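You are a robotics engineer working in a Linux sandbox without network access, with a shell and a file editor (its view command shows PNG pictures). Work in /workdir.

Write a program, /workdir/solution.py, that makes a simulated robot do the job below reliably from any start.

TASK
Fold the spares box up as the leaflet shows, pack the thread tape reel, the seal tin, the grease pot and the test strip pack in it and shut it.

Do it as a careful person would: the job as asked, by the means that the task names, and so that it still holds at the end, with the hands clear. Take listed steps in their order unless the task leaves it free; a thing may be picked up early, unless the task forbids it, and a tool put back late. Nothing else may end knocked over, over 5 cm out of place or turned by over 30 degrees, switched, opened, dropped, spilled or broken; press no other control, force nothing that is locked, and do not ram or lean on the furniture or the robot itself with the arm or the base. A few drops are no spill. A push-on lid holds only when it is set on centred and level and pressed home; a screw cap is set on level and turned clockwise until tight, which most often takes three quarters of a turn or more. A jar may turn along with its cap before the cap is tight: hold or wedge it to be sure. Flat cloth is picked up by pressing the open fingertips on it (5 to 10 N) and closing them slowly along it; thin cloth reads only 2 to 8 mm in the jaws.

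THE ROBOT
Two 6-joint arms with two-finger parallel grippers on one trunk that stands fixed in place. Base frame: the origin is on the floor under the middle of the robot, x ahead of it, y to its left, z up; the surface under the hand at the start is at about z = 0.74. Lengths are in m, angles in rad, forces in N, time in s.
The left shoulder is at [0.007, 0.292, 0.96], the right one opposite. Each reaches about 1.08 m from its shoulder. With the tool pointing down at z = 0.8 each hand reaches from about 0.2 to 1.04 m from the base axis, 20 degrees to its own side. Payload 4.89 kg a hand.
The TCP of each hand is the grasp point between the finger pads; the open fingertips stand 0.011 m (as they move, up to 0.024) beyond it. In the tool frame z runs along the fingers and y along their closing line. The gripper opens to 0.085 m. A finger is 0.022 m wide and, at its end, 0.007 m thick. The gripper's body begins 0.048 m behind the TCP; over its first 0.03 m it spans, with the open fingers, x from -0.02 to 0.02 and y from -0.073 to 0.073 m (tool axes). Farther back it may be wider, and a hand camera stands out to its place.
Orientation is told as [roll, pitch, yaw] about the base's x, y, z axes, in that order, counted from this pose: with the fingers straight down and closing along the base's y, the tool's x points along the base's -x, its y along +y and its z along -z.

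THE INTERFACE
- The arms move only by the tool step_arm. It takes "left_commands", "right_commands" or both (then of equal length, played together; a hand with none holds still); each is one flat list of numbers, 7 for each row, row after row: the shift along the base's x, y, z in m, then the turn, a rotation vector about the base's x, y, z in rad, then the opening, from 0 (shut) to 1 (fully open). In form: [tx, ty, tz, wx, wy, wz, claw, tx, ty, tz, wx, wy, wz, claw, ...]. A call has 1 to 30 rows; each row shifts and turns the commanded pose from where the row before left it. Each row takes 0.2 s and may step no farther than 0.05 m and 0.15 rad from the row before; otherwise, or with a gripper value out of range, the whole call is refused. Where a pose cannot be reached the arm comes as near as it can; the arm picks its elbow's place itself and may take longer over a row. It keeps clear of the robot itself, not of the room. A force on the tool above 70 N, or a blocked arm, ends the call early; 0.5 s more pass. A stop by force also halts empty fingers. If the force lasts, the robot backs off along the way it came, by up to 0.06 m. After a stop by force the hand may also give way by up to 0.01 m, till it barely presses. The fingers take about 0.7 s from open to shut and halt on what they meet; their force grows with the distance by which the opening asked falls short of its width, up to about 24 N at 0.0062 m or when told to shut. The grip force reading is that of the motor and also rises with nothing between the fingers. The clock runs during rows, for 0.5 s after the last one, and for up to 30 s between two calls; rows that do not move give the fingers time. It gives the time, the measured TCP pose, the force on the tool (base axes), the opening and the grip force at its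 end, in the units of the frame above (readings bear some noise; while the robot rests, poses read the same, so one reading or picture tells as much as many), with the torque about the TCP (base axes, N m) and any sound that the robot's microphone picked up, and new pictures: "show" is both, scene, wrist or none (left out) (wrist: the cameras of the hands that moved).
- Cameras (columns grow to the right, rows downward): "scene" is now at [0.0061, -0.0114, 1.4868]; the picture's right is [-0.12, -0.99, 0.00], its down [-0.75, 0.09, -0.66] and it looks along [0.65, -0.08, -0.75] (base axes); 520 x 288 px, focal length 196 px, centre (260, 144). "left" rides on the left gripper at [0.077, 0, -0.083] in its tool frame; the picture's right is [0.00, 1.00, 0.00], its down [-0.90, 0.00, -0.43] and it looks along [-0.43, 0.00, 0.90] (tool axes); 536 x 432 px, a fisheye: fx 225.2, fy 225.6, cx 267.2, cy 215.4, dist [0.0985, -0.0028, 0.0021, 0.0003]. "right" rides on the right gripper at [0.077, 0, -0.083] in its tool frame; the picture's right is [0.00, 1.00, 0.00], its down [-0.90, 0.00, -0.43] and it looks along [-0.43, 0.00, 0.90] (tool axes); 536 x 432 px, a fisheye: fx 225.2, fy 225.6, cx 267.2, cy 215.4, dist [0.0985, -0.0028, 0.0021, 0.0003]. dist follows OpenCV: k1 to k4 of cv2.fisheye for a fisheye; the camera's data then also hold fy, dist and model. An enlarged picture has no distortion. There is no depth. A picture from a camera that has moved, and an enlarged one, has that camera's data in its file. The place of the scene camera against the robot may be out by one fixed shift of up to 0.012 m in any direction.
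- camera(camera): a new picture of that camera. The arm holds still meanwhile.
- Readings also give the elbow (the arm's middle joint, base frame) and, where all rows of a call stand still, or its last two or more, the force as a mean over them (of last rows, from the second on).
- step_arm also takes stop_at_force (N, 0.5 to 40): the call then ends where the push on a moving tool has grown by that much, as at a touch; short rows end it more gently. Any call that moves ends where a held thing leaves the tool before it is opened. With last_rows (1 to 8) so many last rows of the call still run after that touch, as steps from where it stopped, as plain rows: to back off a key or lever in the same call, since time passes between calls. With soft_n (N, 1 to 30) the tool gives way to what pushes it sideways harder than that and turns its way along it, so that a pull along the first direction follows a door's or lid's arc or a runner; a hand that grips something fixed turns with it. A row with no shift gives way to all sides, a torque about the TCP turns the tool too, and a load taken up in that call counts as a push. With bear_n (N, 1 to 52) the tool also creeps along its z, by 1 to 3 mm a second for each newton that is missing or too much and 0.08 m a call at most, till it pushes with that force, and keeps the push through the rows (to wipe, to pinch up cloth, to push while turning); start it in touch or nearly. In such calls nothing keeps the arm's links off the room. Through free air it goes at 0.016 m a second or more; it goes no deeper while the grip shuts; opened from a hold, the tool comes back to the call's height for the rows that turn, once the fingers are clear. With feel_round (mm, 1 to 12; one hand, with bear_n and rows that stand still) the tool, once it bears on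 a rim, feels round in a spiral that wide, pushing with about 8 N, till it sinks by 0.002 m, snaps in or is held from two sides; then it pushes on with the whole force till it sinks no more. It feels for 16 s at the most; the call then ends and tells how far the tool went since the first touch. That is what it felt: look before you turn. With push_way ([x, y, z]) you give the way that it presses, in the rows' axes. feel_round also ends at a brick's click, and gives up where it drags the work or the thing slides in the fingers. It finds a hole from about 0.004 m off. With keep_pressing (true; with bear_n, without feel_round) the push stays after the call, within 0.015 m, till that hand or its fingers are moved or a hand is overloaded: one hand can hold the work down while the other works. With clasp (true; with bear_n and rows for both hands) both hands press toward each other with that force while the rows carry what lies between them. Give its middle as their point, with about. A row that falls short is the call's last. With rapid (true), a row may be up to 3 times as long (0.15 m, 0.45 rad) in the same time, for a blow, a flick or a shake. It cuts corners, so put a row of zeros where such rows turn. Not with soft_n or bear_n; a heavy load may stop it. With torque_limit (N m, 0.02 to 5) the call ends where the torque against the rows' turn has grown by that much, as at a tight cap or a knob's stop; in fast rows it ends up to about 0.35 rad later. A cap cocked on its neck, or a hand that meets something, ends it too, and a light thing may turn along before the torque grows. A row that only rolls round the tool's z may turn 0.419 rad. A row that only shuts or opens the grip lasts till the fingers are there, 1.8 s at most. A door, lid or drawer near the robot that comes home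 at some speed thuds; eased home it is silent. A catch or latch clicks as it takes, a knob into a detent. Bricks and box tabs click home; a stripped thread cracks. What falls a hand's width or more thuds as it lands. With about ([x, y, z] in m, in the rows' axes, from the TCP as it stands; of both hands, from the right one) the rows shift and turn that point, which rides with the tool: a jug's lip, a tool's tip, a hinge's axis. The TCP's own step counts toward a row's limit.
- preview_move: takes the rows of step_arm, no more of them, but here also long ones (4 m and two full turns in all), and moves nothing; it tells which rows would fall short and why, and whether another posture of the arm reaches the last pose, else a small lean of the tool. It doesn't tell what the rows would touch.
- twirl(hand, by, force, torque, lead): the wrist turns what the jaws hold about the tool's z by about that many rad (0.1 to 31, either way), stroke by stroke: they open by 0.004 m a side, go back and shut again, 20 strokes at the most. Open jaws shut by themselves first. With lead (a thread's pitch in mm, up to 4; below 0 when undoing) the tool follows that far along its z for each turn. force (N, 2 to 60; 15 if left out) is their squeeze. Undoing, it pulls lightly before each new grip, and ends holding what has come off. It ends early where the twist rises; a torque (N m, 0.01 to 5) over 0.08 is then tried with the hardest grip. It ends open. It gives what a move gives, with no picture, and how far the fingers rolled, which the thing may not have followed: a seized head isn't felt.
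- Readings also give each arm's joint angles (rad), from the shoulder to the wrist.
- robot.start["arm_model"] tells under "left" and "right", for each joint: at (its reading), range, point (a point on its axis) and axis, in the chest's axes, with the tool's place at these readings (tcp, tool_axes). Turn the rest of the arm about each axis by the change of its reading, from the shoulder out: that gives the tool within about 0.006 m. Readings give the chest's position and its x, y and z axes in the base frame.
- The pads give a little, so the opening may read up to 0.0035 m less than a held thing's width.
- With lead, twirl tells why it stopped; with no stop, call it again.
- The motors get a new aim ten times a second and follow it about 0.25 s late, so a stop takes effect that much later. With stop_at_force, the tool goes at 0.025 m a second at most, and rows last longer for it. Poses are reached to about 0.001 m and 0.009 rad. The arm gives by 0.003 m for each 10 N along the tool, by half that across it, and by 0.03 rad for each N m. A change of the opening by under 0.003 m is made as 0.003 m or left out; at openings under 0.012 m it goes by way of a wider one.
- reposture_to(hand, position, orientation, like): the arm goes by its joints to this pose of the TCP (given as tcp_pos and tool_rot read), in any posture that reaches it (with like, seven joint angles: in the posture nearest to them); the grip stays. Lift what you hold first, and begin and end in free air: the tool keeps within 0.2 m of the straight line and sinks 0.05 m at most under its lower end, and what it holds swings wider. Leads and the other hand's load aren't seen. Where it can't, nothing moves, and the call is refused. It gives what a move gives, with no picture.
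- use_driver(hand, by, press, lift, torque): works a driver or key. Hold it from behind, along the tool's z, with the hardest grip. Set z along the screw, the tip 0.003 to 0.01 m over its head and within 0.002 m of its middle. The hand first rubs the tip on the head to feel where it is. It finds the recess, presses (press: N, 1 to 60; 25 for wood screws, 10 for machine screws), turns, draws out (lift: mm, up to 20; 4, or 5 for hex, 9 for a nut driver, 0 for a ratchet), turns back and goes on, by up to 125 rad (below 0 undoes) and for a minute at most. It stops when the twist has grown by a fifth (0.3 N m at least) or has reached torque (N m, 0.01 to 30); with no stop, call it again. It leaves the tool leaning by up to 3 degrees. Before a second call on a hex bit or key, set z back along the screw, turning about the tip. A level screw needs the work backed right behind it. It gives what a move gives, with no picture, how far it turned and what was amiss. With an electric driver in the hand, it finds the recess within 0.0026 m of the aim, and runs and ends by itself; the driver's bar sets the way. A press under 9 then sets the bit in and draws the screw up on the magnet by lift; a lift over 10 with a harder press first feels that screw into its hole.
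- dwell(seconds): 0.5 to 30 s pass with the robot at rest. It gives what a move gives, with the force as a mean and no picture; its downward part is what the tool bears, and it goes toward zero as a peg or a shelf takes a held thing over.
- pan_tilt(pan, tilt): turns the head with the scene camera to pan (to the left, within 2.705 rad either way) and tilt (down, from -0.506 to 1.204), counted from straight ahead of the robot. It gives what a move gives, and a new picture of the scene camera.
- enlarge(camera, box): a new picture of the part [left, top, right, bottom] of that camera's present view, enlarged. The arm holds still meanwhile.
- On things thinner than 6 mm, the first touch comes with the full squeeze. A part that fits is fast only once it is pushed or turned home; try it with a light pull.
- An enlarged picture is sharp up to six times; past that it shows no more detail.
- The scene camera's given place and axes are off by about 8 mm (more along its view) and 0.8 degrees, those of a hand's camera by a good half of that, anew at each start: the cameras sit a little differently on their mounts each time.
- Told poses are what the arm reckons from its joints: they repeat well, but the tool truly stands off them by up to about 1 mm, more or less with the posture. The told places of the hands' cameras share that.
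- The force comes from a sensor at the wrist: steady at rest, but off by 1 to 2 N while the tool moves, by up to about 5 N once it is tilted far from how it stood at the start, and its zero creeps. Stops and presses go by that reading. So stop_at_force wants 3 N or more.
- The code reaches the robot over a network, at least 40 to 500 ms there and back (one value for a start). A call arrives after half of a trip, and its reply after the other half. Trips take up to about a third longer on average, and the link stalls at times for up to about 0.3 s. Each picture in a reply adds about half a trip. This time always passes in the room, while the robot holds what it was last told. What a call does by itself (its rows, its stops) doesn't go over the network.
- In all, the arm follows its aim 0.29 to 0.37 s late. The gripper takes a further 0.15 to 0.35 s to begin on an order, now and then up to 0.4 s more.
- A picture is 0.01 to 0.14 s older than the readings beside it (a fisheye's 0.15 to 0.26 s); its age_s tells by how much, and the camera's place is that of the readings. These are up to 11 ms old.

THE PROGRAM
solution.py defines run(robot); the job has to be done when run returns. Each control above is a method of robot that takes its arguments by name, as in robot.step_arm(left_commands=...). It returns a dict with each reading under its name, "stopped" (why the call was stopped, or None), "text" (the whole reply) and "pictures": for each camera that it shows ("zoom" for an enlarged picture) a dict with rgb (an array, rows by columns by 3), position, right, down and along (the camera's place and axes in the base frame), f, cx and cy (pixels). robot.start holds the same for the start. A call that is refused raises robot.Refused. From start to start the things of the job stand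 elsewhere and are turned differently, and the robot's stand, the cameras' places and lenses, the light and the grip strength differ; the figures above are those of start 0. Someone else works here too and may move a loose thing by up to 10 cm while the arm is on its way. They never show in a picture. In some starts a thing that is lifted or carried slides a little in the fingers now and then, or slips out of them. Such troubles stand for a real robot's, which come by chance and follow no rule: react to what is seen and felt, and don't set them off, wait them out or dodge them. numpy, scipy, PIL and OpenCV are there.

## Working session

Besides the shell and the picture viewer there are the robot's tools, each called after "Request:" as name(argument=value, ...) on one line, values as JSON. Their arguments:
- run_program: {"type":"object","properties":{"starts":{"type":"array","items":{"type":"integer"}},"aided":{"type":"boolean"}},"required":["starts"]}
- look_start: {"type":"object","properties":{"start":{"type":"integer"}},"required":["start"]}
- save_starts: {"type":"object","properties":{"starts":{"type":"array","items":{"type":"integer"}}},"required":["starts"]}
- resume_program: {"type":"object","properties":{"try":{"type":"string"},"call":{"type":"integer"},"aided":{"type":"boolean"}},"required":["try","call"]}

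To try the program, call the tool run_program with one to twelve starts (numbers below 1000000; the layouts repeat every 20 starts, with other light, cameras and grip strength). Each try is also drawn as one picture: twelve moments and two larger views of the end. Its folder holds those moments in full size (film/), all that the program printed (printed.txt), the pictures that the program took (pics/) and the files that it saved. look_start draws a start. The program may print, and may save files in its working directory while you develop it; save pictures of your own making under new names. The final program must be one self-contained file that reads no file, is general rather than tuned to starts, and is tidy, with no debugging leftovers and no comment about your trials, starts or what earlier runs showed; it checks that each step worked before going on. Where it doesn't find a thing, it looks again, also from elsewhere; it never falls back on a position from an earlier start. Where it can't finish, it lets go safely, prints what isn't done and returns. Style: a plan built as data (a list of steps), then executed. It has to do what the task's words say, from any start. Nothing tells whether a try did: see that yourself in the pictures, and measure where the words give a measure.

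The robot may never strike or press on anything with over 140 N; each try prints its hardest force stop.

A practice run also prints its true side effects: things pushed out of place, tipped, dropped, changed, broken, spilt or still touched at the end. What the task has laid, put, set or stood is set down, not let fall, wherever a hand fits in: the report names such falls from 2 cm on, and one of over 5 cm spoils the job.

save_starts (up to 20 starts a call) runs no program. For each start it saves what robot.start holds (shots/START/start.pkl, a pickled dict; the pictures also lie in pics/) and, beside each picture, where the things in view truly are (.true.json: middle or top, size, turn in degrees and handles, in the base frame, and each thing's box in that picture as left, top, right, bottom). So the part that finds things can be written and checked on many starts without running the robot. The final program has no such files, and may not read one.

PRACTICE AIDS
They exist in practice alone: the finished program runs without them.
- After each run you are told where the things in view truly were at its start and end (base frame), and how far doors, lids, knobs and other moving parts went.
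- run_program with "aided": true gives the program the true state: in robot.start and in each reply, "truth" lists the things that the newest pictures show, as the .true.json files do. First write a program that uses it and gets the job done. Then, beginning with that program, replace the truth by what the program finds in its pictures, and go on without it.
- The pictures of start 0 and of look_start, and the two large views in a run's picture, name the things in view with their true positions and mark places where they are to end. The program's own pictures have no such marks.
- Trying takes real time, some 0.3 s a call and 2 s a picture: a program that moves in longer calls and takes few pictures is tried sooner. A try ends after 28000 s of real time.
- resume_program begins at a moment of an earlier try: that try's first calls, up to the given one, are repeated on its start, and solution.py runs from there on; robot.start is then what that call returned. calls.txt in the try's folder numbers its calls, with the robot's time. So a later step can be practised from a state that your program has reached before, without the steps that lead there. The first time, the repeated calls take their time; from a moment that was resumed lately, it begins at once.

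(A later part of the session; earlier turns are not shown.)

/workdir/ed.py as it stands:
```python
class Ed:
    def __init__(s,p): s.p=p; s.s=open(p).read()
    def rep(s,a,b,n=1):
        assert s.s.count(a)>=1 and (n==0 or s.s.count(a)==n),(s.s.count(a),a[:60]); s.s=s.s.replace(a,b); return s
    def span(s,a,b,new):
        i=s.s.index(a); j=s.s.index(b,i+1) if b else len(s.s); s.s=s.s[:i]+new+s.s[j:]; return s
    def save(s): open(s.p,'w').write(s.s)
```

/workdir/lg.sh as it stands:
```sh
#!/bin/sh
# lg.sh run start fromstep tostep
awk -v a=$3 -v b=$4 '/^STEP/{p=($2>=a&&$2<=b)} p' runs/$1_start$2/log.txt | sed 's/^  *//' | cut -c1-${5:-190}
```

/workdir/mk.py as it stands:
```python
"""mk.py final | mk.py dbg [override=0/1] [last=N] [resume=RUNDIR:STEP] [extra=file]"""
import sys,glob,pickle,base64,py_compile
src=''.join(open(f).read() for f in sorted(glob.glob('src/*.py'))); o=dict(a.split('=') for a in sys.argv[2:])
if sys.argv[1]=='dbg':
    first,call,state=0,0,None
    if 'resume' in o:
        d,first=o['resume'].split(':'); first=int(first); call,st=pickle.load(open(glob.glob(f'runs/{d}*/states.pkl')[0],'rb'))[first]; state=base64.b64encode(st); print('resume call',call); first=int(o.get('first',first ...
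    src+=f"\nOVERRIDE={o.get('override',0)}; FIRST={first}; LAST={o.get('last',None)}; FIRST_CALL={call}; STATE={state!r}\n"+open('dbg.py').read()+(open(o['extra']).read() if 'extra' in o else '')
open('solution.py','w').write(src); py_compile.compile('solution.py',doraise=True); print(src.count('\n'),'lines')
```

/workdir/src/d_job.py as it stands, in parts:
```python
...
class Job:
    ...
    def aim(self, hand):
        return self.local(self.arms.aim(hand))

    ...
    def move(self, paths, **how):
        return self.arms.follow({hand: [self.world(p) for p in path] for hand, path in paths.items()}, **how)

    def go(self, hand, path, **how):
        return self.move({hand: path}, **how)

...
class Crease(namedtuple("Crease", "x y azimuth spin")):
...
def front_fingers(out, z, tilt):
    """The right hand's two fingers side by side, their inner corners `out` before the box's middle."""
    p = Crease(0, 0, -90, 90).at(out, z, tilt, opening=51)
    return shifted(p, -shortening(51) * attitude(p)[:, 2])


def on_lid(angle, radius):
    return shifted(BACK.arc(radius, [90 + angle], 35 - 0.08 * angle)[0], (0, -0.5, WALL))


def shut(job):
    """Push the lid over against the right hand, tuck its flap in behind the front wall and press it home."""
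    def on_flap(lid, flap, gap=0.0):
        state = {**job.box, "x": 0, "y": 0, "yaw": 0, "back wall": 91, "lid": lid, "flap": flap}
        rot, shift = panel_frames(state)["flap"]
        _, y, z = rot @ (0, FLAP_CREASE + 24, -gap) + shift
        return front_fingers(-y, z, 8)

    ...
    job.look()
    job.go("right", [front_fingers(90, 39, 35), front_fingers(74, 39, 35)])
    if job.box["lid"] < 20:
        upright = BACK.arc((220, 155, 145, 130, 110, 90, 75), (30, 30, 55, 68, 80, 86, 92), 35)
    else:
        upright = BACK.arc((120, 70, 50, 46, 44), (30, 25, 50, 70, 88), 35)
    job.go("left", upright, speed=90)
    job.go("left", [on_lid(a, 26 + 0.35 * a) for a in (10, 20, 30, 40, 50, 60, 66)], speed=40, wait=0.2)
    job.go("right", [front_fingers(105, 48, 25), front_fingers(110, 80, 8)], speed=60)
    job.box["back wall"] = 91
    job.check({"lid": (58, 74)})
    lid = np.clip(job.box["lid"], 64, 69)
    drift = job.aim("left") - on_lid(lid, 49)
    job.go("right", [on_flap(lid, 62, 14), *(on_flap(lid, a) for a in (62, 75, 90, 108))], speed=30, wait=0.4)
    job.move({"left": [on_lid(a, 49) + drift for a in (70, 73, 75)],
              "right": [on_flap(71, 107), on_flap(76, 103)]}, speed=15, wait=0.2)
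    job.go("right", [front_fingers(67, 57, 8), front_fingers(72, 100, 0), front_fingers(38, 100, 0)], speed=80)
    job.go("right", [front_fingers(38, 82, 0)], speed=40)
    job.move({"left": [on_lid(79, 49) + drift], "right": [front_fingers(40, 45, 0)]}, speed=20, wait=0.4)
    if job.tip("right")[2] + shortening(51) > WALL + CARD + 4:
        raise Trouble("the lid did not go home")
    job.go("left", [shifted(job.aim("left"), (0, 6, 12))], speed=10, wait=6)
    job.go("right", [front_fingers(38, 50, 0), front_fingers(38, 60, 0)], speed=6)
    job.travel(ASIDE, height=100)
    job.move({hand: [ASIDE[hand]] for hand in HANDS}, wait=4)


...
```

Request:
run_program(starts=[107,108,110,111,112,113], aided=true)

```text
start 107: the program ran to its end; ended at 634 s after 387 calls; force stops 0; side effects: none; picture: runs/051_start107/film.png
truly, at the start (base frame, m): spares box middle [0.54, 0.067, 0.741], turned -30.0 degrees; thread tape reel middle [0.696, -0.301, 0.752], turned 171.0 degrees; spares box inside top [0.541, 0.069, 0.743], turned -30.0 degrees; seal tin middle [0.602, -0.286, 0.753], turned 171.0 degrees; grease pot middle [0.68, -0.4, 0.753], turned 171.0 degrees; test strip pack middle [0.585, -0.389, 0.752], turned 171.0 degrees; goods tray middle [0.635, -0.362, 0.745], turned 171.0 degrees; spares box right side middle [0.631, 0.015, 0.741], turned to -0.0 degrees (shut 90.0, open 0.0); spares box front wall middle [0.492, -0.015, 0.741], turned to -0.0 degrees (shut 90.0, open 0.0); spares box back wall middle [0.587, 0.15, 0.741], turned to -0.0 degrees (shut 90.0, open 0.0); spares box wall top middle [0.479, -0.039, 0.741], turned to -0.0 degrees (shut 90.0, open 0.0); spares box right front ear middle [0.582, -0.07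, 0.741], turned to -0.0 degrees (shut 90.0, open 0.0); spares box right back ear middle [0.678, 0.097, 0.741], turned to 0.0 degrees (shut 90.0, open 0.0); spares box left side middle [0.449, 0.12, 0.741], turned to -0.0 degrees (shut 90.0, open 0.0); spares box inner wall middle [0.466, -0.062, 0.741], turned to 0.0 degrees (shut 90.0, open 0.0); spares box left front ear middle [0.4, 0.035, 0.741], turned to -0.0 degrees (shut 90.0, open 0.0)
truly, at the end (base frame, m): spares box middle [0.617, 0.061, 0.741], turned -2.0 degrees; spares box wall top middle [0.614, -0.007, 0.788], turned to 93.0 degrees (shut 90.0, open 0.0); spares box front wall middle [0.614, -0.01, 0.765], turned to 89.4 degrees (shut 90.0, open 0.0); spares box inner wall middle [0.614, -0.003, 0.765], turned to 86.1 degrees (shut 90.0, open 0.0); spares box lid flap middle [0.615, 0.001, 0.764], turned to 85.0 degrees (shut 90.0, open 0.0); spares box left front ear middle [0.562, -0.005, 0.765], turned to 89.6 degrees (shut 90.0, open 0.0); spares box lid middle [0.617, 0.068, 0.786], turned to 94.7 degrees (shut 90.0, open 0.0); spares box right side middle [0.699, 0.058, 0.765], turned to 89.7 degrees (shut 90.0, open 0.0); spares box left side middle [0.536, 0.065, 0.765], turned to 89.7 degrees (shut 90.0, open 0.0); spares box right lid wing middle [0.693, 0.063, 0.768], turned to 95.5 degrees (shut 90.0, open 0.0); spares box left lid wing middle [0.541, 0.069, 0.768], turned to 92.3 degrees (shut 90.0, open 0.0); goods tray middle [0.635, -0.362, 0.745], turned 171.0 degrees; red tea towel middle [0.836, 0.476, 0.762], its own corners [[0.876, 0.458, 0.741], [0.931, 0.389, 0.784], [0.776, 0.451, 0.741], [0.836, 0.593, 0.741]], 21% lying open; spares box back wall middle [0.62, 0.134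, 0.765], turned to 87.6 degrees (shut 90.0, open 0.0)
truly, parts that move: spares box right side turns from 90 (shut) to 0 (open) degrees: -0 at the start, -0 to 143.3 on the way, 89.7 at the end; spares box front wall turns from 90 (shut) to 0 (open) degrees: -0 at the start, -0.1 to 90.7 on the way, 89.4 at the end; spares box back wall turns from 90 (shut) to 0 (open) degrees: -0 at the start, -0.3 to 90.7 on the way, 87.6 at the end; spares box wall top turns from 90 (shut) to 0 (open) degrees: -0 at the start, -0 to 95 on the way, 93 at the end; spares box right front ear turns from 90 (shut) to 0 (open) degrees: -0 at the start, -19.9 to 141.2 on the way, 89.6 at the end; spares box right back ear turns from 90 (shut) to 0 (open) degrees: 0 at the start, -19.9 to 158.8 on the way, 90.2 at the end; spares box left side turns from 90 (shut) to 0 (open) degrees: -0 at the start, -0 to 144.8 on the way, 89.7 at the end; spares box inner wall turns from 90 (shut) to 0 (open) degrees: 0 at the start, 0 to 123.1 on the way, 86.1 at the end
pack the grease pot: the grease pot is not in the hand
done 627

start 108: the program ran to its end; ended at 634 s after 385 calls; force stops 0; side effects: none; picture: runs/051_start108/film.png
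truly, at the start (base frame, m): spares box middle [0.516, -0.017, 0.741], turned -69.0 degrees; thread tape reel middle [0.695, -0.352, 0.752], turned 137.0 degrees; spares box inside top [0.518, -0.017, 0.743], turned -69.0 degrees; seal tin middle [0.627, -0.286, 0.753], turned 137.0 degrees; grease pot middle [0.627, -0.424, 0.753], turned 137.0 degrees; test strip pack middle [0.554, -0.362, 0.752], turned 137.0 degrees; spares box back wall middle [0.605, 0.016, 0.741], turned to -0.0 degrees (shut 90.0, open 0.0); spares box lid middle [0.689, 0.048, 0.741], turned to -0.0 degrees (shut 90.0, open 0.0); spares box right lid wing middle [0.725, -0.04, 0.741], turned to 0.0 degrees (shut 90.0, open 0.0); spares box right back ear middle [0.642, -0.082, 0.741], turned to 0.0 degrees (shut 90.0, open 0.0); spares box left lid wing middle [0.659, 0.138, 0.741], turned to 0.0 degrees (shut 90.0, open 0.0); spares box left back ear middle [0.568, 0.114, 0.741], turned to 0.0 degrees (shut 90.0, open 0.0); spares box lid flap middle [0.769, 0.078, 0.741], turned to 0.0 degrees (shut 90.0, open 0.0); spares box right side middle [0.553, -0.116, 0.741], turned to -0.0 degrees (shut 90.0, open 0.0); spares box left side middle [0.479, 0.081, 0.741], turned to -0.0 degrees (shut 90.0, open 0.0); goods tray middle [0.611, -0.368, 0.745], turned 137.0 degrees
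truly, at the end (base frame, m): spares box middle [0.598, 0.051, 0.741], turned 2.0 degrees; spares box wall top middle [0.6, -0.018, 0.788], turned to 93.3 degrees (shut 90.0, open 0.0); spares box front wall middle [0.6, -0.021, 0.765], turned to 89.4 degrees (shut 90.0, open 0.0); spares box inner wall middle [0.6, -0.014, 0.765], turned to 85.9 degrees (shut 90.0, open 0.0); spares box lid flap middle [0.6, -0.009, 0.764], turned to 85.0 degrees (shut 90.0, open 0.0); spares box lid middle [0.597, 0.058, 0.786], turned to 94.7 degrees (shut 90.0, open 0.0); spares box left side middle [0.516, 0.048, 0.765], turned to 89.7 degrees (shut 90.0, open 0.0); spares box right side middle [0.679, 0.054, 0.765], turned to 89.7 degrees (shut 90.0, open 0.0); spares box left lid wing middle [0.522, 0.053, 0.768], turned to 92.8 degrees (shut 90.0, open 0.0); goods tray middle [0.611, -0.368, 0.745], turned 137.0 degrees; red tea towel middle [0.786, 0.475, 0.762], its own corners [[0.827, 0.457, 0.741], [0.881, 0.388, 0.784], [0.726, 0.451, 0.741], [0.787, 0.592, 0.741]], 21% lying open; spares box back wall middle [0.595, 0.123, 0.765], turned to 87.6 degrees (shut 90.0, open 0.0); box leaflet middle [1.037, -0.075, 0.873], turned -91.0 degrees
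truly, parts that move: spares box back wall turns from 90 (shut) to 0 (open) degrees: -0 at the start, -0.8 to 90.7 on the way, 87.6 at the end; spares box lid turns from 90 (shut) to 0 (open) degrees: -0 at the start, -0 to 94.7 on the way, 94.7 at the end; spares box right lid wing turns from 90 (shut) to 0 (open) degrees: 0 at the start, 0 to 166.1 on the way, 97.3 at the end; spares box right back ear turns from 90 (shut) to 0 (open) degrees: 0 at the start, -20 to 160.2 on the way, 90.8 at the end; spares box left lid wing turns from 90 (shut) to 0 (open) degrees: 0 at the start, 0 to 167.9 on the way, 92.8 at the end; spares box left back ear turns from 90 (shut) to 0 (open) degrees: 0 at the start, -23.9 to 161.1 on the way, 90.9 at the end; spares box lid flap turns from 90 (shut) to 0 (open) degrees: 0 at the start, 0 to 115 on the way, 85 at the end; spares box right side turns from 90 (shut) to 0 (open) degrees: -0 at the start, -0 to 143.3 on the way, 89.7 at the end
done 627

start 110: the program ran to its end; ended at 648 s after 390 calls; force stops 0; side effects: none; picture: runs/051_start110/film.png
truly, at the start (base frame, m): spares box middle [0.501, 0.083, 0.741], turned -59.0 degrees; thread tape reel middle [0.645, -0.332, 0.752], turned 97.0 degrees; spares box inside top [0.503, 0.084, 0.743], turned -59.0 degrees; seal tin middle [0.634, -0.238, 0.753], turned 97.0 degrees; grease pot middle [0.546, -0.344, 0.753], turned 97.0 degrees; test strip pack middle [0.53, -0.25, 0.752], turned 97.0 degrees; spares box right back ear middle [0.636, 0.041, 0.741], turned to 0.0 degrees (shut 90.0, open 0.0); spares box back wall middle [0.583, 0.132, 0.741], turned to -0.0 degrees (shut 90.0, open 0.0); spares box right lid wing middle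 [0.711, 0.097, 0.741], turned to 0.0 degrees (shut 90.0, open 0.0); spares box lid middle [0.661, 0.177, 0.741], turned to 0.0 degrees (shut 90.0, open 0.0); spares box right side middle [0.555, -0.008, 0.741], turned to -0.0 degrees (shut 90.0, open 0.0); spares box lid flap middle [0.734, 0.221, 0.741], turned to 0.0 degrees (shut 90.0, open 0.0); goods tray middle [0.57, -0.291, 0.745], turned 97.0 degrees; spares box left lid wing middle [0.615, 0.26, 0.741], turned to 0.0 degrees (shut 90.0, open 0.0); spares box left back ear middle [0.529, 0.222, 0.741], turned to 0.0 degrees (shut 90.0, open 0.0); spares box left side middle [0.448, 0.173, 0.741], turned to 0.0 degrees (shut 90.0, open 0.0)
truly, at the end (base frame, m): spares box middle [0.577, 0.12, 0.741], turned -1.0 degrees; spares box wall top middle [0.576, 0.051, 0.788], turned to 93.3 degrees (shut 90.0, open 0.0); spares box front wall middle [0.576, 0.048, 0.765], turned to 89.4 degrees (shut 90.0, open 0.0); spares box inner wall middle [0.576, 0.055, 0.765], turned to 85.8 degrees (shut 90.0, open 0.0); spares box lid flap middle [0.576, 0.06, 0.764], turned to 85.1 degrees (shut 90.0, open 0.0); spares box left front ear middle [0.524, 0.052, 0.765], turned to 89.6 degrees (shut 90.0, open 0.0); spares box lid middle [0.577, 0.127, 0.786], turned to 94.6 degrees (shut 90.0, open 0.0); spares box left side middle [0.496, 0.121, 0.765], turned to 89.7 degrees (shut 90.0, open 0.0); spares box right side middle [0.659, 0.119, 0.765], turned to 89.7 degrees (shut 90.0, open 0.0); spares box left lid wing middle [0.501, 0.126, 0.768], turned to 92.7 degrees (shut 90.0, open 0.0); goods tray middle [0.57, -0.291, 0.745], turned 97.0 degrees; red tea towel middle [0.786, 0.525, 0.762], its own corners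 [[0.827, 0.507, 0.741], [0.881, 0.438, 0.784], [0.726, 0.501, 0.741], [0.787, 0.642, 0.741]], 21% lying open; spares box back wall middle [0.578, 0.193, 0.765], turned to 87.6 degrees (shut 90.0, open 0.0); box leaflet middle [0.983, 0.05, 0.873], turned -96.0 degrees
truly, parts that move: spares box right back ear turns from 90 (shut) to 0 (open) degrees: 0 at the start, -18.4 to 160.2 on the way, 90.7 at the end; spares box back wall turns from 90 (shut) to 0 (open) degrees: -0 at the start, -0.8 to 90.7 on the way, 87.6 at the end; spares box right lid wing turns from 90 (shut) to 0 (open) degrees: 0 at the start, 0 to 166 on the way, 97.2 at the end; spares box lid turns from 90 (shut) to 0 (open) degrees: 0 at the start, -0.3 to 94.6 on the way, 94.6 at the end; spares box right side turns from 90 (shut) to 0 (open) degrees: -0 at the start, -0 to 142.7 on the way, 89.7 at the end; spares box lid flap turns from 90 (shut) to 0 (open) degrees: 0 at the start, 0 to 115.6 on the way, 85.1 at the end; spares box left lid wing turns from 90 (shut) to 0 (open) degrees: 0 at the start, 0 to 166.7 on the way, 92.7 at the end; spares box left back ear turns from 90 (shut) to 0 (open) degrees: 0 at the start, -26 to 161.7 on the way, 90.9 at the end
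done 640

start 111: the program ran to its end; ended at 615 s after 407 calls; force stops 0; side effects: none; picture: runs/051_start111/film.png
truly, at the start (base frame, m): spares box middle [0.684, -0.013, 0.741], turned -23.0 degrees; thread tape reel middle [0.75, -0.403, 0.752], turned 20.0 degrees; spares box inside top [0.684, -0.011, 0.743], turned -23.0 degrees; seal tin middle [0.839, -0.37, 0.753], turned 20.0 degrees; grease pot middle [0.715, -0.309, 0.753], turned 20.0 degrees; test strip pack middle [0.803, -0.271, 0.752], turned 20.0 degrees; spares box left side middle [0.587, 0.028, 0.741], turned to -0.0 degrees (shut 90.0, open 0.0); spares box left back ear middle [0.624, 0.115, 0.741], turned to 0.0 degrees (shut 90.0, open 0.0); spares box left front ear middle [0.549, -0.061, 0.741], turned to -0.0 degrees (shut 90.0, open 0.0); spares box back wall middle [0.721, 0.075, 0.741], turned to -0.0 degrees (shut 90.0, open 0.0); spares box front wall middle [0.646, -0.1, 0.741], turned to -0.0 degrees (shut 90.0, open 0.0); spares box wall top middle [0.636, -0.125, 0.741], turned to -0.0 degrees (shut 90.0, open 0.0); spares box left lid wing middle [0.67, 0.198, 0.741], turned to 0.0 degrees (shut 90.0, open 0.0); spares box inner wall middle [0.625, -0.15, 0.741], turned to 0.0 degrees (shut 90.0, open 0.0); spares box lid middle [0.756, 0.158, 0.741], turned to 0.0 degrees (shut 90.0, open 0.0); spares box right side middle [0.78, -0.054, 0.741], turned to -0.0 degrees (shut 90.0, open 0.0)
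truly, at the end (base frame, m): spares box middle [0.627, 0.068, 0.741], turned 1.0 degrees; spares box wall top middle [0.629, -0.001, 0.788], turned to 92.8 degrees (shut 90.0, open 0.0); spares box front wall middle [0.629, -0.004, 0.765], turned to 89.4 degrees (shut 90.0, open 0.0); spares box inner wall middle [0.628, 0.003, 0.765], turned to 86.3 degrees (shut 90.0, open 0.0); spares box lid flap middle [0.628, 0.008, 0.765], turned to 85.1 degrees (shut 90.0, open 0.0); spares box left front ear middle [0.576, -0.001, 0.765], turned to 89.6 degrees (shut 90.0, open 0.0); spares box lid middle [0.627, 0.075, 0.786], turned to 94.5 degrees (shut 90.0, open 0.0); spares box left side middle [0.546, 0.067, 0.765], turned to 89.7 degrees (shut 90.0, open 0.0); spares box right side middle [0.709, 0.069, 0.765], turned to 89.7 degrees (shut 90.0, open 0.0); spares box left lid wing middle [0.551, 0.071, 0.768], turned to 93.0 degrees (shut 90.0, open 0.0); spares box right lid wing middle [0.703, 0.074, 0.768], turned to 95.8 degrees (shut 90.0, open 0.0); goods tray middle [0.773, -0.32, 0.745], turned 20.0 degrees; spares box back wall middle [0.626, 0.14, 0.765], turned to 87.5 degrees (shut 90.0, open 0.0); red tea towel middle [0.886, 0.526, 0.762], its own corners [[0.926, 0.508, 0.741], [0.981, 0.439, 0.784], [0.826, 0.501, 0.741], [0.886, 0.643, 0.741]], 21% lying open
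truly, parts that move: spares box left side turns from 90 (shut) to 0 (open) degrees: -0 at the start, -0 to 146.5 on the way, 89.7 at the end; spares box left back ear turns from 90 (shut) to 0 (open) degrees: 0 at the start, -27.9 to 160.8 on the way, 90 at the end; spares box left front ear turns from 90 (shut) to 0 (open) degrees: -0 at the start, -27.9 to 140.9 on the way, 89.6 at the end; spares box back wall turns from 90 (shut) to 0 (open) degrees: -0 at the start, -0.4 to 90.7 on the way, 87.5 at the end; spares box front wall turns from 90 (shut) to 0 (open) degrees: -0 at the start, -0 to 90.7 on the way, 89.4 at the end; spares box wall top turns from 90 (shut) to 0 (open) degrees: -0 at the start, -0 to 94.3 on the way, 92.8 at the end; spares box left lid wing turns from 90 (shut) to 0 (open) degrees: 0 at the start, 0 to 165.4 on the way, 93 at the end; spares box inner wall turns from 90 (shut) to 0 (open) degrees: 0 at the start, 0 to 122.8 on the way, 86.3 at the end
fold the far wing: the card's edge slipped off the fingers
done 609

start 112: the program ran to its end; ended at 694 s after 404 calls; force stops 0; side effects: none; picture: runs/051_start112/film.png
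truly, at the start (base frame, m): spares box middle [0.653, 0.01, 0.741], turned -98.0 degrees; thread tape reel middle [0.713, -0.425, 0.752], turned 39.0 degrees; spares box inside top [0.655, 0.01, 0.743], turned -98.0 degrees; seal tin middle [0.787, -0.365, 0.753], turned 39.0 degrees; grease pot middle [0.65, -0.347, 0.753], turned 39.0 degrees; test strip pack middle [0.721, -0.283, 0.752], turned 39.0 degrees; spares box left front ear middle [0.57, 0.127, 0.741], turned to -0.0 degrees (shut 90.0, open 0.0); spares box front wall middle [0.559, 0.023, 0.741], turned to -0.0 degrees (shut 90.0, open 0.0); spares box wall top middle [0.532, 0.026, 0.741], turned to -0.0 degrees (shut 90.0, open 0.0); spares box inner wall middle [0.506, 0.03, 0.741], turned to 0.0 degrees (shut 90.0, open 0.0); spares box left side middle [0.667, 0.115, 0.741], turned to -0.0 degrees (shut 90.0, open 0.0); spares box right front ear middle [0.543, -0.081, 0.741], turned to -0.0 degrees (shut 90.0, open 0.0); spares box right side middle [0.639, -0.094, 0.741], turned to -0.0 degrees (shut 90.0, open 0.0); spares box left back ear middle [0.761, 0.102, 0.741], turned to 0.0 degrees (shut 90.0, open 0.0); spares box back wall middle [0.747, -0.002, 0.741], turned to -0.0 degrees (shut 90.0, open 0.0); spares box right back ear middle [0.733, -0.106, 0.741], turned to 0.0 degrees (shut 90.0, open 0.0)
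truly, at the end (base frame, m): spares box middle [0.623, 0.04, 0.741], turned -4.0 degrees; spares box wall top middle [0.619, -0.028, 0.789], turned to 89.9 degrees (shut 90.0, open 0.0); spares box front wall middle [0.618, -0.032, 0.765], turned to 89.4 degrees (shut 90.0, open 0.0); spares box inner wall middle [0.619, -0.025, 0.765], turned to 89.3 degrees (shut 90.0, open 0.0); spares box lid flap middle [0.619, -0.021, 0.764], turned to 86.3 degrees (shut 90.0, open 0.0); spares box left front ear middle [0.566, -0.025, 0.765], turned to 89.6 degrees (shut 90.0, open 0.0); spares box lid middle [0.624, 0.046, 0.786], turned to 93.6 degrees (shut 90.0, open 0.0); spares box left lid wing middle [0.548, 0.049, 0.768], turned to 93.1 degrees (shut 90.0, open 0.0); spares box left side middle [0.542, 0.046, 0.765], turned to 89.5 degrees (shut 90.0, open 0.0); spares box right lid wing middle [0.699, 0.039, 0.768], turned to 94.6 degrees (shut 90.0, open 0.0); spares box right side middle [0.705, 0.034, 0.765], turned to 89.6 degrees (shut 90.0, open 0.0); goods tray middle [0.708, -0.339, 0.745], turned 39.0 degrees; spares box back wall middle [0.628, 0.112, 0.765], turned to 88.8 degrees (shut 90.0, open 0.0); red tea towel middle [0.886, 0.526, 0.762], its own corners [[0.926, 0.508, 0.741], [0.981, 0.439, 0.784], [0.826, 0.501, 0.741], [0.886, 0.643, 0.741]], 21% lying open
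truly, parts that move: spares box left front ear turns from 90 (shut) to 0 (open) degrees: -0 at the start, -27.9 to 142 on the way, 89.6 at the end; spares box front wall turns from 90 (shut) to 0 (open) degrees: -0 at the start, -0 to 90.6 on the way, 89.4 at the end; spares box wall top turns from 90 (shut) to 0 (open) degrees: -0 at the start, -0 to 91.5 on the way, 89.9 at the end; spares box inner wall turns from 90 (shut) to 0 (open) degrees: 0 at the start, 0 to 123.6 on the way, 89.3 at the end; spares box left side turns from 90 (shut) to 0 (open) degrees: -0 at the start, -0 to 146.5 on the way, 89.5 at the end; spares box right front ear turns from 90 (shut) to 0 (open) degrees: -0 at the start, -14.6 to 140.6 on the way, 89.6 at the end; spares box right side turns from 90 (shut) to 0 (open) degrees: -0 at the start, -0 to 141.5 on the way, 89.6 at the end; spares box left back ear turns from 90 (shut) to 0 (open) degrees: 0 at the start, -27.9 to 159.3 on the way, 89.5 at the end
pack the test strip pack: the test strip pack is not in the hand
done 686

start 113: the program ran to its end; ended at 749 s after 462 calls; force stops 1, the hardest at 82 N; side effects: none; picture: runs/051_start113/film.png
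truly, at the start (base frame, m): spares box middle [0.657, -0.073, 0.741], turned -43.0 degrees; thread tape reel middle [0.704, -0.326, 0.752], turned -134.0 degrees; spares box inside top [0.659, -0.071, 0.743], turned -43.0 degrees; seal tin middle [0.638, -0.394, 0.753], turned -134.0 degrees; grease pot middle [0.776, -0.396, 0.753], turned -134.0 degrees; test strip pack middle [0.713, -0.467, 0.752], turned -134.0 degrees; spares box left front ear middle [0.514, -0.074, 0.741], turned to -0.0 degrees (shut 90.0, open 0.0); spares box left side middle [0.58, -0.002, 0.741], turned to 0.0 degrees (shut 90.0, open 0.0); spares box front wall middle [0.593, -0.143, 0.741], turned to -0.0 degrees (shut 90.0, open 0.0); spares box wall top middle [0.575, -0.163, 0.741], turned to -0.0 degrees (shut 90.0, open 0.0); spares box inner wall middle [0.557, -0.182, 0.741], turned to 0.0 degrees (shut 90.0, open 0.0); spares box left back ear middle [0.644, 0.068, 0.741], turned to 0.0 degrees (shut 90.0, open 0.0); spares box back wall middle [0.722, -0.003, 0.741], turned to -0.0 degrees (shut 90.0, open 0.0); spares box right front ear middle [0.669, -0.215, 0.741], turned to -0.0 degrees (shut 90.0, open 0.0); spares box right side middle [0.735, -0.144, 0.741], turned to -0.0 degrees (shut 90.0, open 0.0); spares box left lid wing middle [0.715, 0.13, 0.741], turned to 0.0 degrees (shut 90.0, open 0.0)
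truly, at the end (base frame, m): spares box middle [0.686, -0.025, 0.741], turned 0.0 degrees; thread tape reel middle [0.662, -0.016, 0.751], turned -125.0 degrees; spares box inside top [0.686, -0.023, 0.743], turned 0.0 degrees; seal tin middle [0.661, -0.064, 0.752], turned -148.0 degrees; grease pot middle [0.728, -0.03, 0.752], turned -143.0 degrees; test strip pack middle [0.722, -0.068, 0.751], turned 89.0 degrees; spares box wall top middle [0.687, -0.094, 0.788], turned to 93.4 degrees (shut 90.0, open 0.0); spares box front wall middle [0.687, -0.097, 0.765], turned to 89.4 degrees (shut 90.0, open 0.0); spares box inner wall middle [0.687, -0.09, 0.765], turned to 85.7 degrees (shut 90.0, open 0.0); goods tray middle [0.719, -0.411, 0.745], turned -134.0 degrees; spares box lid middle [0.686, 0.064, 0.844], turned to 49.2 degrees (shut 90.0, open 0.0); spares box left side middle [0.605, -0.026, 0.765], turned to 89.7 degrees (shut 90.0, open 0.0); spares box right side middle [0.768, -0.024, 0.765], turned to 89.7 degrees (shut 90.0, open 0.0); spares box lid flap middle [0.686, 0.033, 0.913], turned to 68.1 degrees (shut 90.0, open 0.0); spares box right lid wing middle [0.761, 0.046, 0.843], turned to 96.2 degrees (shut 90.0, open 0.0); spares box left lid wing middle [0.61, 0.045, 0.843], turned to 92.9 degrees (shut 90.0, open 0.0)
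truly, parts that move: spares box left front ear turns from 90 (shut) to 0 (open) degrees: -0 at the start, -27.9 to 143.3 on the way, 89.6 at the end; spares box left side turns from 90 (shut) to 0 (open) degrees: 0 at the start, 0 to 146.1 on the way, 89.7 at the end; spares box front wall turns from 90 (shut) to 0 (open) degrees: -0 at the start, -0 to 90.6 on the way, 89.4 at the end; spares box wall top turns from 90 (shut) to 0 (open) degrees: -0 at the start, -0 to 95.3 on the way, 93.4 at the end; spares box inner wall turns from 90 (shut) to 0 (open) degrees: 0 at the start, 0 to 122.8 on the way, 85.7 at the end; spares box left back ear turns from 90 (shut) to 0 (open) degrees: 0 at the start, -27.9 to 160.1 on the way, 89.4 at the end; spares box back wall turns from 90 (shut) to 0 (open) degrees: -0 at the start, -0.4 to 90.7 on the way, 73.2 at the end; spares box right front ear turns from 90 (shut) to 0 (open) degrees: -0 at the start, -13.9 to 140.4 on the way, 89.6 at the end
shut the lid: the lid did not go home
shut the lid: the lid did not go home
shut the lid: the lid did not go home
shut the lid: stopped in row 12 (right hand): the force on the tool passed its limit at 82 N (the readings are from after the stop); the commanded pose is now the measured one
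FAILED shut the lid
```

```bash
cd /workdir; ./lg.sh 051 113 16 20 130 | grep -E "item|STEP"; ./lg.sh 051 113 21 21 150
```

```text
STEP 16 pack the seal tin #266 t420
item [-32. -21.  12.] tilt 0 yaw -135.0 seen err [ 0. -2.]
STEP 17 pack the test strip pack #289 t454
item [ 34. -23.  11.] tilt 0 yaw 91.0 seen err [-1.  0.]
STEP 18 pack the thread tape reel #311 t488
item [-30.  31.  11.] tilt 0 yaw -134.0 seen err [-0. -2.]
STEP 19 pack the grease pot #330 t516
item [36. 31. 12.] tilt 0 yaw -135.0 seen err [-0. -1.]
STEP 20 count the spares #352 t548
STEP 21 shut the lid #361 t556
#362 R[-0.1,-117.7,61.4] F[-1,0,3] o51.3g0 box1,1 LID=0 FL=68
look[0.38, 0.46] #365 at 682 10 1 err 0.7 -1.3 -0.1
#366 box-1,1 LID=0 FL=68
#367 box-1,-2 BW=89 LID=4
#368 L[0.7,37.2,65.5] F[-2,4,4] o0.0 box-1,-4 BW=91 LID=63 FL=68
#369 box0,-5 BW=91 LID=62 FL=68
look[0.38, 0.53] #372 at 683 4 1 err -0.7 -0.6 0.0 LFE~84 RFE~83 LBE=95(89) BW=91 LID=62
#373 R[-0.3,-67.2,76.7] F[0,-2,1] o51.7g1 box1,1 BW=91 LID=63 FL=101
#374 L[1.5,39.8,61.5] F[-3,5,13] o0.0 R[-0.5,-73.7,50.6] F[0,-2,2] o51.7g1 box1,1 BW=91 LID=73 FL=96
#375 box1,1 BW=91 LID=73 FL=95
#376 R[0.4,-51.0,84.4] F[0,1,10] o52.4g2 box1,1 BW=91 LID=73 FL=95
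#377 L[1.7,40.0,61.2] F[-3,7,18] o0.0 R[1.1,-52.1,53.3] F[-1,1,21] o88.1g0 box1,-0 BW=90 LID=74 FL=94
#378 R[2.7,-53.8,60.8] F[4,0,11] o88.1g0 box1,-0 BW=91 LID=73 FL=95
#379 box1,-0 BW=91 LID=73 FL=95
#380 box1,-0 BW=91 LID=73 FL=95
#381 box1,-0 BW=90 LID=73 FL=95
#382 box1,-17 BW=68 LID=52 FL=68
#383 box1,-17 LID=43 FL=68
look[0.13, 0.35, 0.35, 0.22, 0.43] #387 at 684 -14 1 err -0.1 -0.5 -0.4 LFE=90(83) RFE=90(81) LBE~91 BW~50 LID=43 LW~95 FL=68(85)
#388 R[0.0,-118.5,60.9] F[-1,0,3] o51.3g0 box0,1 BW=50
look[0.43, 0.52] #391 at 684 -14 1 err 0.3 -0.3 -0.1 LFE=90(82) RFE=90(80)
#392 box-0,0 BW=50
#393 L[0.5,83.3,42.3] F[-2,3,6] o0.0 box-0,-3 BW=84 LID=42
#394 L[0.1,36.2,65.2] F[-1,1,4] o0.0 box-0,-2 BW=91 LID=67 FL=68
#395 box-0,-2 BW=90 LID=68 FL=68
look[0.53, 0.56] #398 at 684 -16 1 err 0.0 -1.2 -0.6 LFE~83 RFE~81 BW=90 LID=68 LW=93(97)
#399 box-0,1 BW=90 LID=68 FL=97
#400 L[0.1,37.7,62.5] F[-5,3,9] o0.0 box-0,1 BW=91 LID=73 FL=95
#401 box-0,1 BW=91 LID=73 FL=95
#402 R[0.1,-50.6,84.8] F[-3,1,18] o50.7g8 box-0,1 BW=90 LID=74 FL=94
#403 L[0.7,38.9,62.3] F[-4,7,16] o0.0 R[1.2,-52.0,52.4] F[-1,1,20] o88.1g0 box-0,1 BW=87 LID=77 FL=91
#404 R[2.6,-53.6,58.9] F[2,0,12] o88.1g0 box-0,0 BW=89 LID=75 FL=93
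#405 box-0,0 BW=90 LID=74 FL=94
#406 box-0,0 BW=90 LID=74 FL=95
#407 box-0,0 BW=90 LID=74 FL=94
#408 box-0,-1 BW=74 LID=56 FL=68
#409 box-0,-1 LID=44 FL=68
look[0.23, 0.44] #412 at 684 -18 0 err 0.2 -0.7 0.3 LFE=90(83) RFE=90(80) RBE~90 BW~52 LID=44 FL=68(86)
#413 box-0,1
look[0.41, 0.52] #416 at 684 -18 0 err 0.8 -0.5 0.6 LFE=90(82) RFE=90(80) BW~49
#417 box-1,0 BW=51
#418 L[0.4,84.0,42.0] F[-1,3,7] o0.0 box-1,-4 BW=82 LID=42
#419 L[-0.3,36.1,65.0] F[-1,1,3] o0.0 box-1,-2 BW=91 LID=68 FL=68
#420 box-1,-2 BW=90 LID=69 FL=68
look[0.48, 0.52] #423 at 684 -20 1 err 0.6 -1.0 -0.7 LFE~83 RFE~81 RBE=93 BW=90 LID=69
#424 box-1,1 BW=90 LID=69 FL=97
#425 L[-0.3,37.6,62.7] F[-5,2,10] o0.0 R[-0.2,-74.2,51.4] F[-1,-3,3] o51.3g1 box-1,1 BW=90 LID=73 FL=94
#426 box-1,1 BW=90 LID=79 FL=67
#427 box-1,1 BW=90 LID=79 FL=67
#428 L[-0.6,36.2,57.5] F[-2,1,4] o0.0 R[1.1,-52.5,59.0] F[-4,-1,35] o53.0g11 box-1,1 BW=90 LID=84 FL=45
#429 R[1.2,-54.7,59.4] F[0,0,0] o69.7g0 box0,1 BW=90 LID=84 FL=49
#430 R[1.3,-54.3,95.9] F[0,0,-1] o69.7g0 box0,1 BW=91 LID=84 FL=50
#431 box0,1 BW=91 LID=83
#432 L[-0.1,35.1,58.6] F[0,0,3] o0.0 box0,-0 BW=91 LID=82 FL=54
#433 box0,-0 BW=73 LID=58 FL=55
#434 box0,-0 LID=49 FL=55
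look[0.24, 0.44] #437 at 685 -21 1 err -0.2 -0.4 -0.8 LFE=90(82) RFE=90(80) RBE~90 BW~53 LID=49(45) FL=55(86)
#438 box0,0 FL=55
look[0.48, 0.53] #441 at 685 -21 1 err 0.0 -0.2 -0.6 LFE=90(82) RFE=90(79) LID~46
#442 box-0,0 BW=51
#443 L[0.1,82.2,42.1] F[-3,3,8] o0.0 box-0,-3 BW=84 LID=48 FL=55
#444 box1,-1 BW=91 LID=70 FL=55
#445 R[-0.1,-123.0,76.8] F[0,0,0] o51.3g0 box1,-1 BW=90 LID=70 FL=55
look[0.41, 0.53] #448 at 686 -22 1 err 0.2 -0.9 -0.5 LFE~82 RFE~80 RBE=93(90) BW=90 LID=70 LW=93
#449 R[0.3,-70.3,66.4] F[0,-3,0] o51.3g0 box-0,1 BW=89 LID=72 FL=94
#450 L[-1.5,35.8,63.5] F[-4,3,9] o0.0 R[0.4,-74.1,51.9] F[0,-3,3] o51.7g1 box-0,1 BW=89 LID=74 FL=92
#451 box-0,1 BW=90 LID=74 FL=92
#452 R[1.5,-50.7,86.2] F[1,0,6] o51.7g0 box-0,1 BW=88 LID=75 FL=90
| 453 stopped in row 12 (right hand): the force on the tool passed its limit at 82 N (the readings are from after the stop); the commanded pose is now
#453 L[-0.9,36.0,63.4] F[-3,2,4] o0.0 R[2.2,-51.2,70.4] F[-1,-1,9] o76.5g7 box-0,-2 BW=86 LID=78 FL=86
#454 R[3.5,-50.5,76.9] F[-1,0,0] o85.3g0 box-0,-2 BW=86 LID=79 FL=68
#455 R[2.1,-51.2,90.9] F[0,0,-1] o85.3g0 box-0,-2 BW=86 LID=79 FL=68
#456 R[-0.7,-189.5,126.4] F[-1,0,1] o85.3g0 box-0,-2 BW=87 LID=78 FL=68
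#457 L[0.8,35.8,62.4] F[-2,0,3] o0.0 box-0,-2 BW=87 LID=79 FL=68
#458 box-0,-2 BW=73 LID=58 FL=68
#459 box-0,-2 LID=49 FL=68
look[0.22, 0.4] #462 at 686 -25 0 err 0.6 -0.6 0.1 LFE=90(82) RFE=90(80) LBE~89 RBE~89 BW~51 LID=49 LW~96 FL=68(85)
```

```bash
cd /workdir && ./lg.sh 051 107 19 20 130; ./lg.sh 051 112 17 17 130; ./lg.sh 051 111 13 13 130
```

```text
STEP 19 pack the grease pot #315 t512
look[0.43, 0.52] #331 at 618 64 -2 err -1.3 1.9 -0.0 LFE=90(97) RFE=90(86) WT=93(83)
#341 R[71.3,-408.7,6.5] F[-1,0,0] o39.6g18
#342 R[71.3,-408.8,33.7] F[0,0,-1] o39.6g19
look[0.58, 0.62] #345 at 618 64 -2 err -1.1 2.9 -0.1 LFE~96 FW~85 WT~83
#346 R[34.6,28.5,66.3] F[0,-1,0] o39.6g18
#348 R[36.7,32.3,30.4] F[0,0,0] o39.6g18
| 349 stopped in row 6 (right hand): the force on the tool changed by as much as was asked; the commanded pose now lies on the row
#349 R[36.6,32.4,5.2] F[-1,0,1] o39.6g18
end[0.58, 0.62] #353 at 618 64 -2 err -1.1 2.9 -0.1 FW=89(85) WT=93(83) LW~95
item [37. 33. 12.] tilt 0 yaw 170.0 seen err [-2. -3.]
STEP 20 count the spares #353 t568
end[] #362 at 618 64 -2 err -1.1 2.9 -0.1 LFE=90(96) WT=93(83) RW~92
STEP 17 pack the test strip pack #288 t493
look[0.48, 0.52] #304 at 624 46 -4 err -0.2 0.5 0.1 LFE=90(97) RFE=90(82)
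#314 R[154.1,-395.1,6.6] F[0,0,1] o35.6g6
#315 R[154.0,-395.1,34.6] F[0,0,0] o35.6g6
look[0.53, 0.56] #318 at 624 46 -4 err 0.0 0.9 0.2 LFE~97 FW~86
#319 R[33.7,-19.9,67.1] F[0,0,0] o35.6g7
#321 R[32.8,-21.8,31.1] F[0,0,0] o35.6g6
| 322 stopped in row 6 (right hand): the force on the tool changed by as much as was asked; the commanded pose now lies on the row
#322 R[33.0,-21.9,5.4] F[0,0,1] o35.6g6
end[0.53, 0.56] #326 at 624 44 -4 err 0.0 2.9 0.2 LFE=90(97) FW=89 LW~96
item [ 35. -25.  11.] tilt 0 yaw -94.0 seen err [-1.  2.]
STEP 13 fold the far wing #195 t290
#198 L[132.7,187.2,0.7] F[-1,1,7] o0.0
#199 L[124.2,188.6,0.7] F[19,2,2] o0.0
#200 L[123.0,189.2,0.7] F[21,4,2] o0.0
#201 L[121.5,189.6,2.4] F[22,5,-1] o0.0
look[0.48, 0.67] #212 at 631 72 -1 err 0.4 -0.1 0.4 LFE=90(96) RFE=90(83) FW=89 WT=93(83) RW=6
look[0.59, 0.62] #216 at 631 72 -1 err 0.3 -0.2 0.3 LFE~94 RFE~84 WT=93(83)
#218 R[-3.0,149.5,6.4] F[0,-4,24] o0.0
#219 R[-3.0,149.5,6.4] F[1,-4,40] o0.0
look[0.55, 0.59] #222 at 631 72 -1 err 0.3 -0.3 0.5 WT~82
#225 L[132.9,186.1,0.6] F[-1,-1,7] o0.0
#226 L[125.0,188.3,1.0] F[18,1,1] o0.0
#227 L[123.2,188.9,0.7] F[24,4,2] o0.0
#228 L[121.5,189.5,2.0] F[24,4,1] o0.0
#229 L[110.6,187.4,19.5] F[10,2,4] o0.0
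look[0.66, 0.67] #234 at 629 72 1 err 0.6 0.2 -0.4 RW=20
#236 L[64.3,201.9,10.5] F[0,-1,4] o0.0
look[0.63, 0.65] #240 at 629 72 1 err 0.7 0.0 -0.4 RW=96
```

```bash
cd /workdir && cat > /tmp/e.py <<'EOF'
import sys; sys.path.insert(0,'/workdir')
from ed import Ed
Ed('src/d_job.py').rep('''FLAP_CREASE + 24, -gap) + shift
        return front_fingers(-y, z, 8)''','''FLAP_CREASE + 22, -gap) + shift
        return front_fingers(-y, z, 16)''')\
 .rep('front_fingers(110, 80, 8)]','front_fingers(110, 80, 16)]')\
 .rep('for a in (62, 75, 90, 108))]','for a in (62, 75, 90, 105, 120))]')\
 .rep('[on_flap(71, 107), on_flap(76, 103)]','[on_flap(71, 118), on_flap(76, 113)]')\
 .rep('''[front_fingers(67, 57, 8), front_fingers(72, 100, 0), front_fingers(38, 100, 0)], speed=80)
    job.go("right", [front_fingers(38, 82, 0)], speed=40)
    job.move({"left": [on_lid(79, 49) + drift], "right": [front_fingers(40, 45, 0)]}, speed=20, wait=0.4)
''','''[front_fingers(67, 59, 16), front_fingers(72, 100, 0), front_fingers(38, 100, 0)], speed=80)
    job.move({"left": [job.aim("left"), on_lid(79, 49) + drift],
              "right": [front_fingers(38, 78, 0), front_fingers(40, 45, 0)]}, speed=20, wait=0.4, stop_at_force=10)
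''').save()
EOF
python3 /tmp/e.py && python3 mock.py 2>&1 | tail -8; python3 mk.py dbg resume=051_start113:21
```

```text
Traceback (most recent call last):
  File "/workdir/mock.py", line 26, in <module>
    cur[0]=i; job.hold(step.hold); step.action(job,*step.arguments); i<21 and step.check and step.check(job)
                                                                                             ~~~~~~~~~~^^^^^
  File "<string>", line 844, in check_locked
Trouble: the two tabs were not heard to click home
resume call 361
1223 lines
```

```bash
cd /workdir && sed -i 's/cur\[0\]=i; job.hold/cur[0]=i; job.arms.clicks=2; job.hold/' mock.py && python3 mock.py 2>&1 | tail -4; grep -n "FIRST=" solution.py | cut -c1-80
```

```text
19 pack the grease pot (196.0, 'finger', 'w3') (175.0, 'finger', 'block') (0.59, 2) (0.53, 2)
20 count the spares (215.0, 'finger', 'w3') (190.0, 'finger', 'block') (0.59, 2) (0.53, 2)
21 shut the lid (42.0, 'block', 'w3') (24.0, 'block', 'block') (0.52, 2) (0.54, 2)
[436.8000000000001]
1157:OVERRIDE=0; FIRST=21; LAST=None; FIRST_CALL=361; STATE=b'gASVDAcAAAAAAAB9lC
```

Request:
resume_program(try="051_start113", call=361, aided=true)

```text
start 113: the program ran to its end; ended at 611 s after 25 calls; force stops 0; side effects: none; picture: runs/052_start113/film.png
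truly, at the start (base frame, m): spares box middle [0.657, -0.073, 0.741], turned -43.0 degrees; thread tape reel middle [0.704, -0.326, 0.752], turned -134.0 degrees; spares box inside top [0.659, -0.071, 0.743], turned -43.0 degrees; seal tin middle [0.638, -0.394, 0.753], turned -134.0 degrees; grease pot middle [0.776, -0.396, 0.753], turned -134.0 degrees; test strip pack middle [0.713, -0.467, 0.752], turned -134.0 degrees; spares box left front ear middle [0.514, -0.074, 0.741], turned to -0.0 degrees (shut 90.0, open 0.0); spares box left side middle [0.58, -0.002, 0.741], turned to 0.0 degrees (shut 90.0, open 0.0); spares box front wall middle [0.593, -0.143, 0.741], turned to -0.0 degrees (shut 90.0, open 0.0); spares box wall top middle [0.575, -0.163, 0.741], turned to -0.0 degrees (shut 90.0, open 0.0); spares box inner wall middle [0.557, -0.182, 0.741], turned to 0.0 degrees (shut 90.0, open 0.0); spares box left back ear middle [0.644, 0.068, 0.741], turned to 0.0 degrees (shut 90.0, open 0.0); spares box back wall middle [0.722, -0.003, 0.741], turned to -0.0 degrees (shut 90.0, open 0.0); spares box right front ear middle [0.669, -0.215, 0.741], turned to -0.0 degrees (shut 90.0, open 0.0); spares box right side middle [0.735, -0.144, 0.741], turned to -0.0 degrees (shut 90.0, open 0.0); spares box left lid wing middle [0.715, 0.13, 0.741], turned to 0.0 degrees (shut 90.0, open 0.0)
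truly, at the end (base frame, m): spares box middle [0.682, 0.003, 0.741], turned 1.0 degrees; spares box wall top middle [0.683, -0.066, 0.788], turned to 93.3 degrees (shut 90.0, open 0.0); spares box front wall middle [0.684, -0.069, 0.765], turned to 89.4 degrees (shut 90.0, open 0.0); spares box inner wall middle [0.683, -0.062, 0.765], turned to 85.8 degrees (shut 90.0, open 0.0); spares box lid flap middle [0.683, -0.057, 0.765], turned to 85.2 degrees (shut 90.0, open 0.0); spares box lid middle [0.682, 0.01, 0.786], turned to 94.4 degrees (shut 90.0, open 0.0); spares box left side middle [0.601, 0.002, 0.765], turned to 89.7 degrees (shut 90.0, open 0.0); spares box left lid wing middle [0.606, 0.006, 0.768], turned to 92.9 degrees (shut 90.0, open 0.0); spares box right side middle [0.764, 0.004, 0.765], turned to 89.6 degrees (shut 90.0, open 0.0); goods tray middle [0.719, -0.411, 0.745], turned -134.0 degrees; spares box back wall middle [0.681, 0.076, 0.765], turned to 87.6 degrees (shut 90.0, open 0.0); red tea towel middle [0.936, 0.426, 0.762], its own corners [[0.976, 0.408, 0.741], [1.031, 0.339, 0.784], [0.876, 0.401, 0.741], [0.936, 0.543, 0.741]], 21% lying open
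truly, parts that move: spares box left front ear turns from 90 (shut) to 0 (open) degrees: -0 at the start, -27.9 to 143.3 on the way, 89.6 at the end; spares box left side turns from 90 (shut) to 0 (open) degrees: 0 at the start, 0 to 146.1 on the way, 89.7 at the end; spares box front wall turns from 90 (shut) to 0 (open) degrees: -0 at the start, -0 to 90.6 on the way, 89.4 at the end; spares box wall top turns from 90 (shut) to 0 (open) degrees: -0 at the start, -0 to 94.9 on the way, 93.3 at the end; spares box inner wall turns from 90 (shut) to 0 (open) degrees: 0 at the start, 0 to 122.8 on the way, 85.8 at the end; spares box left back ear turns from 90 (shut) to 0 (open) degrees: 0 at the start, -27.9 to 160.1 on the way, 90.7 at the end; spares box back wall turns from 90 (shut) to 0 (open) degrees: -0 at the start, -0.4 to 90.7 on the way, 87.6 at the end; spares box right front ear turns from 90 (shut) to 0 (open) degrees: -0 at the start, -13.9 to 140.4 on the way, 89.6 at the end
done 605
```

```bash
cd /workdir; ./lg.sh 052 113 21 21 150
```

```text
STEP 21 shut the lid #362 t0
#363 box1,1 LID=0 FL=68
look[0.38, 0.46] #366 at 682 10 1 err 0.7 -1.1 -0.1 LS=90 RS=90 LFE=90(86) RFE=90(83) LBE~90 RBE=93 FW=89 WT=94 IW=86 BW~41 LW=93 RW=97 FL=68
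#367 box-1,1 LID=0 FL=68
#368 L[-0.4,79.6,70.4] F[-1,2,2] o0.0 box-1,-2 BW=89 LID=4 FL=68
#369 L[0.6,37.8,65.4] F[-1,5,4] o0.0 box-1,-4 BW=91 LID=62 FL=68
#370 box-1,-5 BW=91 LID=61 FL=68
look[0.36, 0.49] #373 at 682 4 1 err 0.4 -1.1 -0.2 LFE~84 RFE~83 LBE=95(90) BW=91 LID=61
#374 R[-0.2,-61.6,77.0] F[-1,-3,1] o51.3g0 box-0,1 BW=91 LID=61 FL=108
#375 L[0.8,40.2,60.5] F[-3,5,11] o0.0 box-0,1 BW=91 LID=75 FL=103
#376 box-0,0 BW=91 LID=82 FL=96
#377 L[0.9,38.4,53.8] F[1,2,5] o0.0 R[-0.1,-52.6,42.3] F[1,0,2] o51.7g0 box-0,0 BW=91 LID=92 FL=88
#379 box-0,0 BW=90 LID=93 FL=88
#380 box-0,0 BW=88 LID=94 FL=85
#381 box-0,0 LID=94 FL=85
#382 box-0,0 LID=94 FL=85
look[0.43, 0.54] #385 at 682 3 1 err 0.4 -0.7 -0.2 LBE~88 BW~86 LID=94 FL=85
```

```bash
cd /workdir && sed -i 's/def on_flap(lid, flap, gap=0.0):/def on_flap(lid, flap, gap=-2.0):/' src/d_job.py && python3 mk.py dbg
```

```text
1223 lines
```

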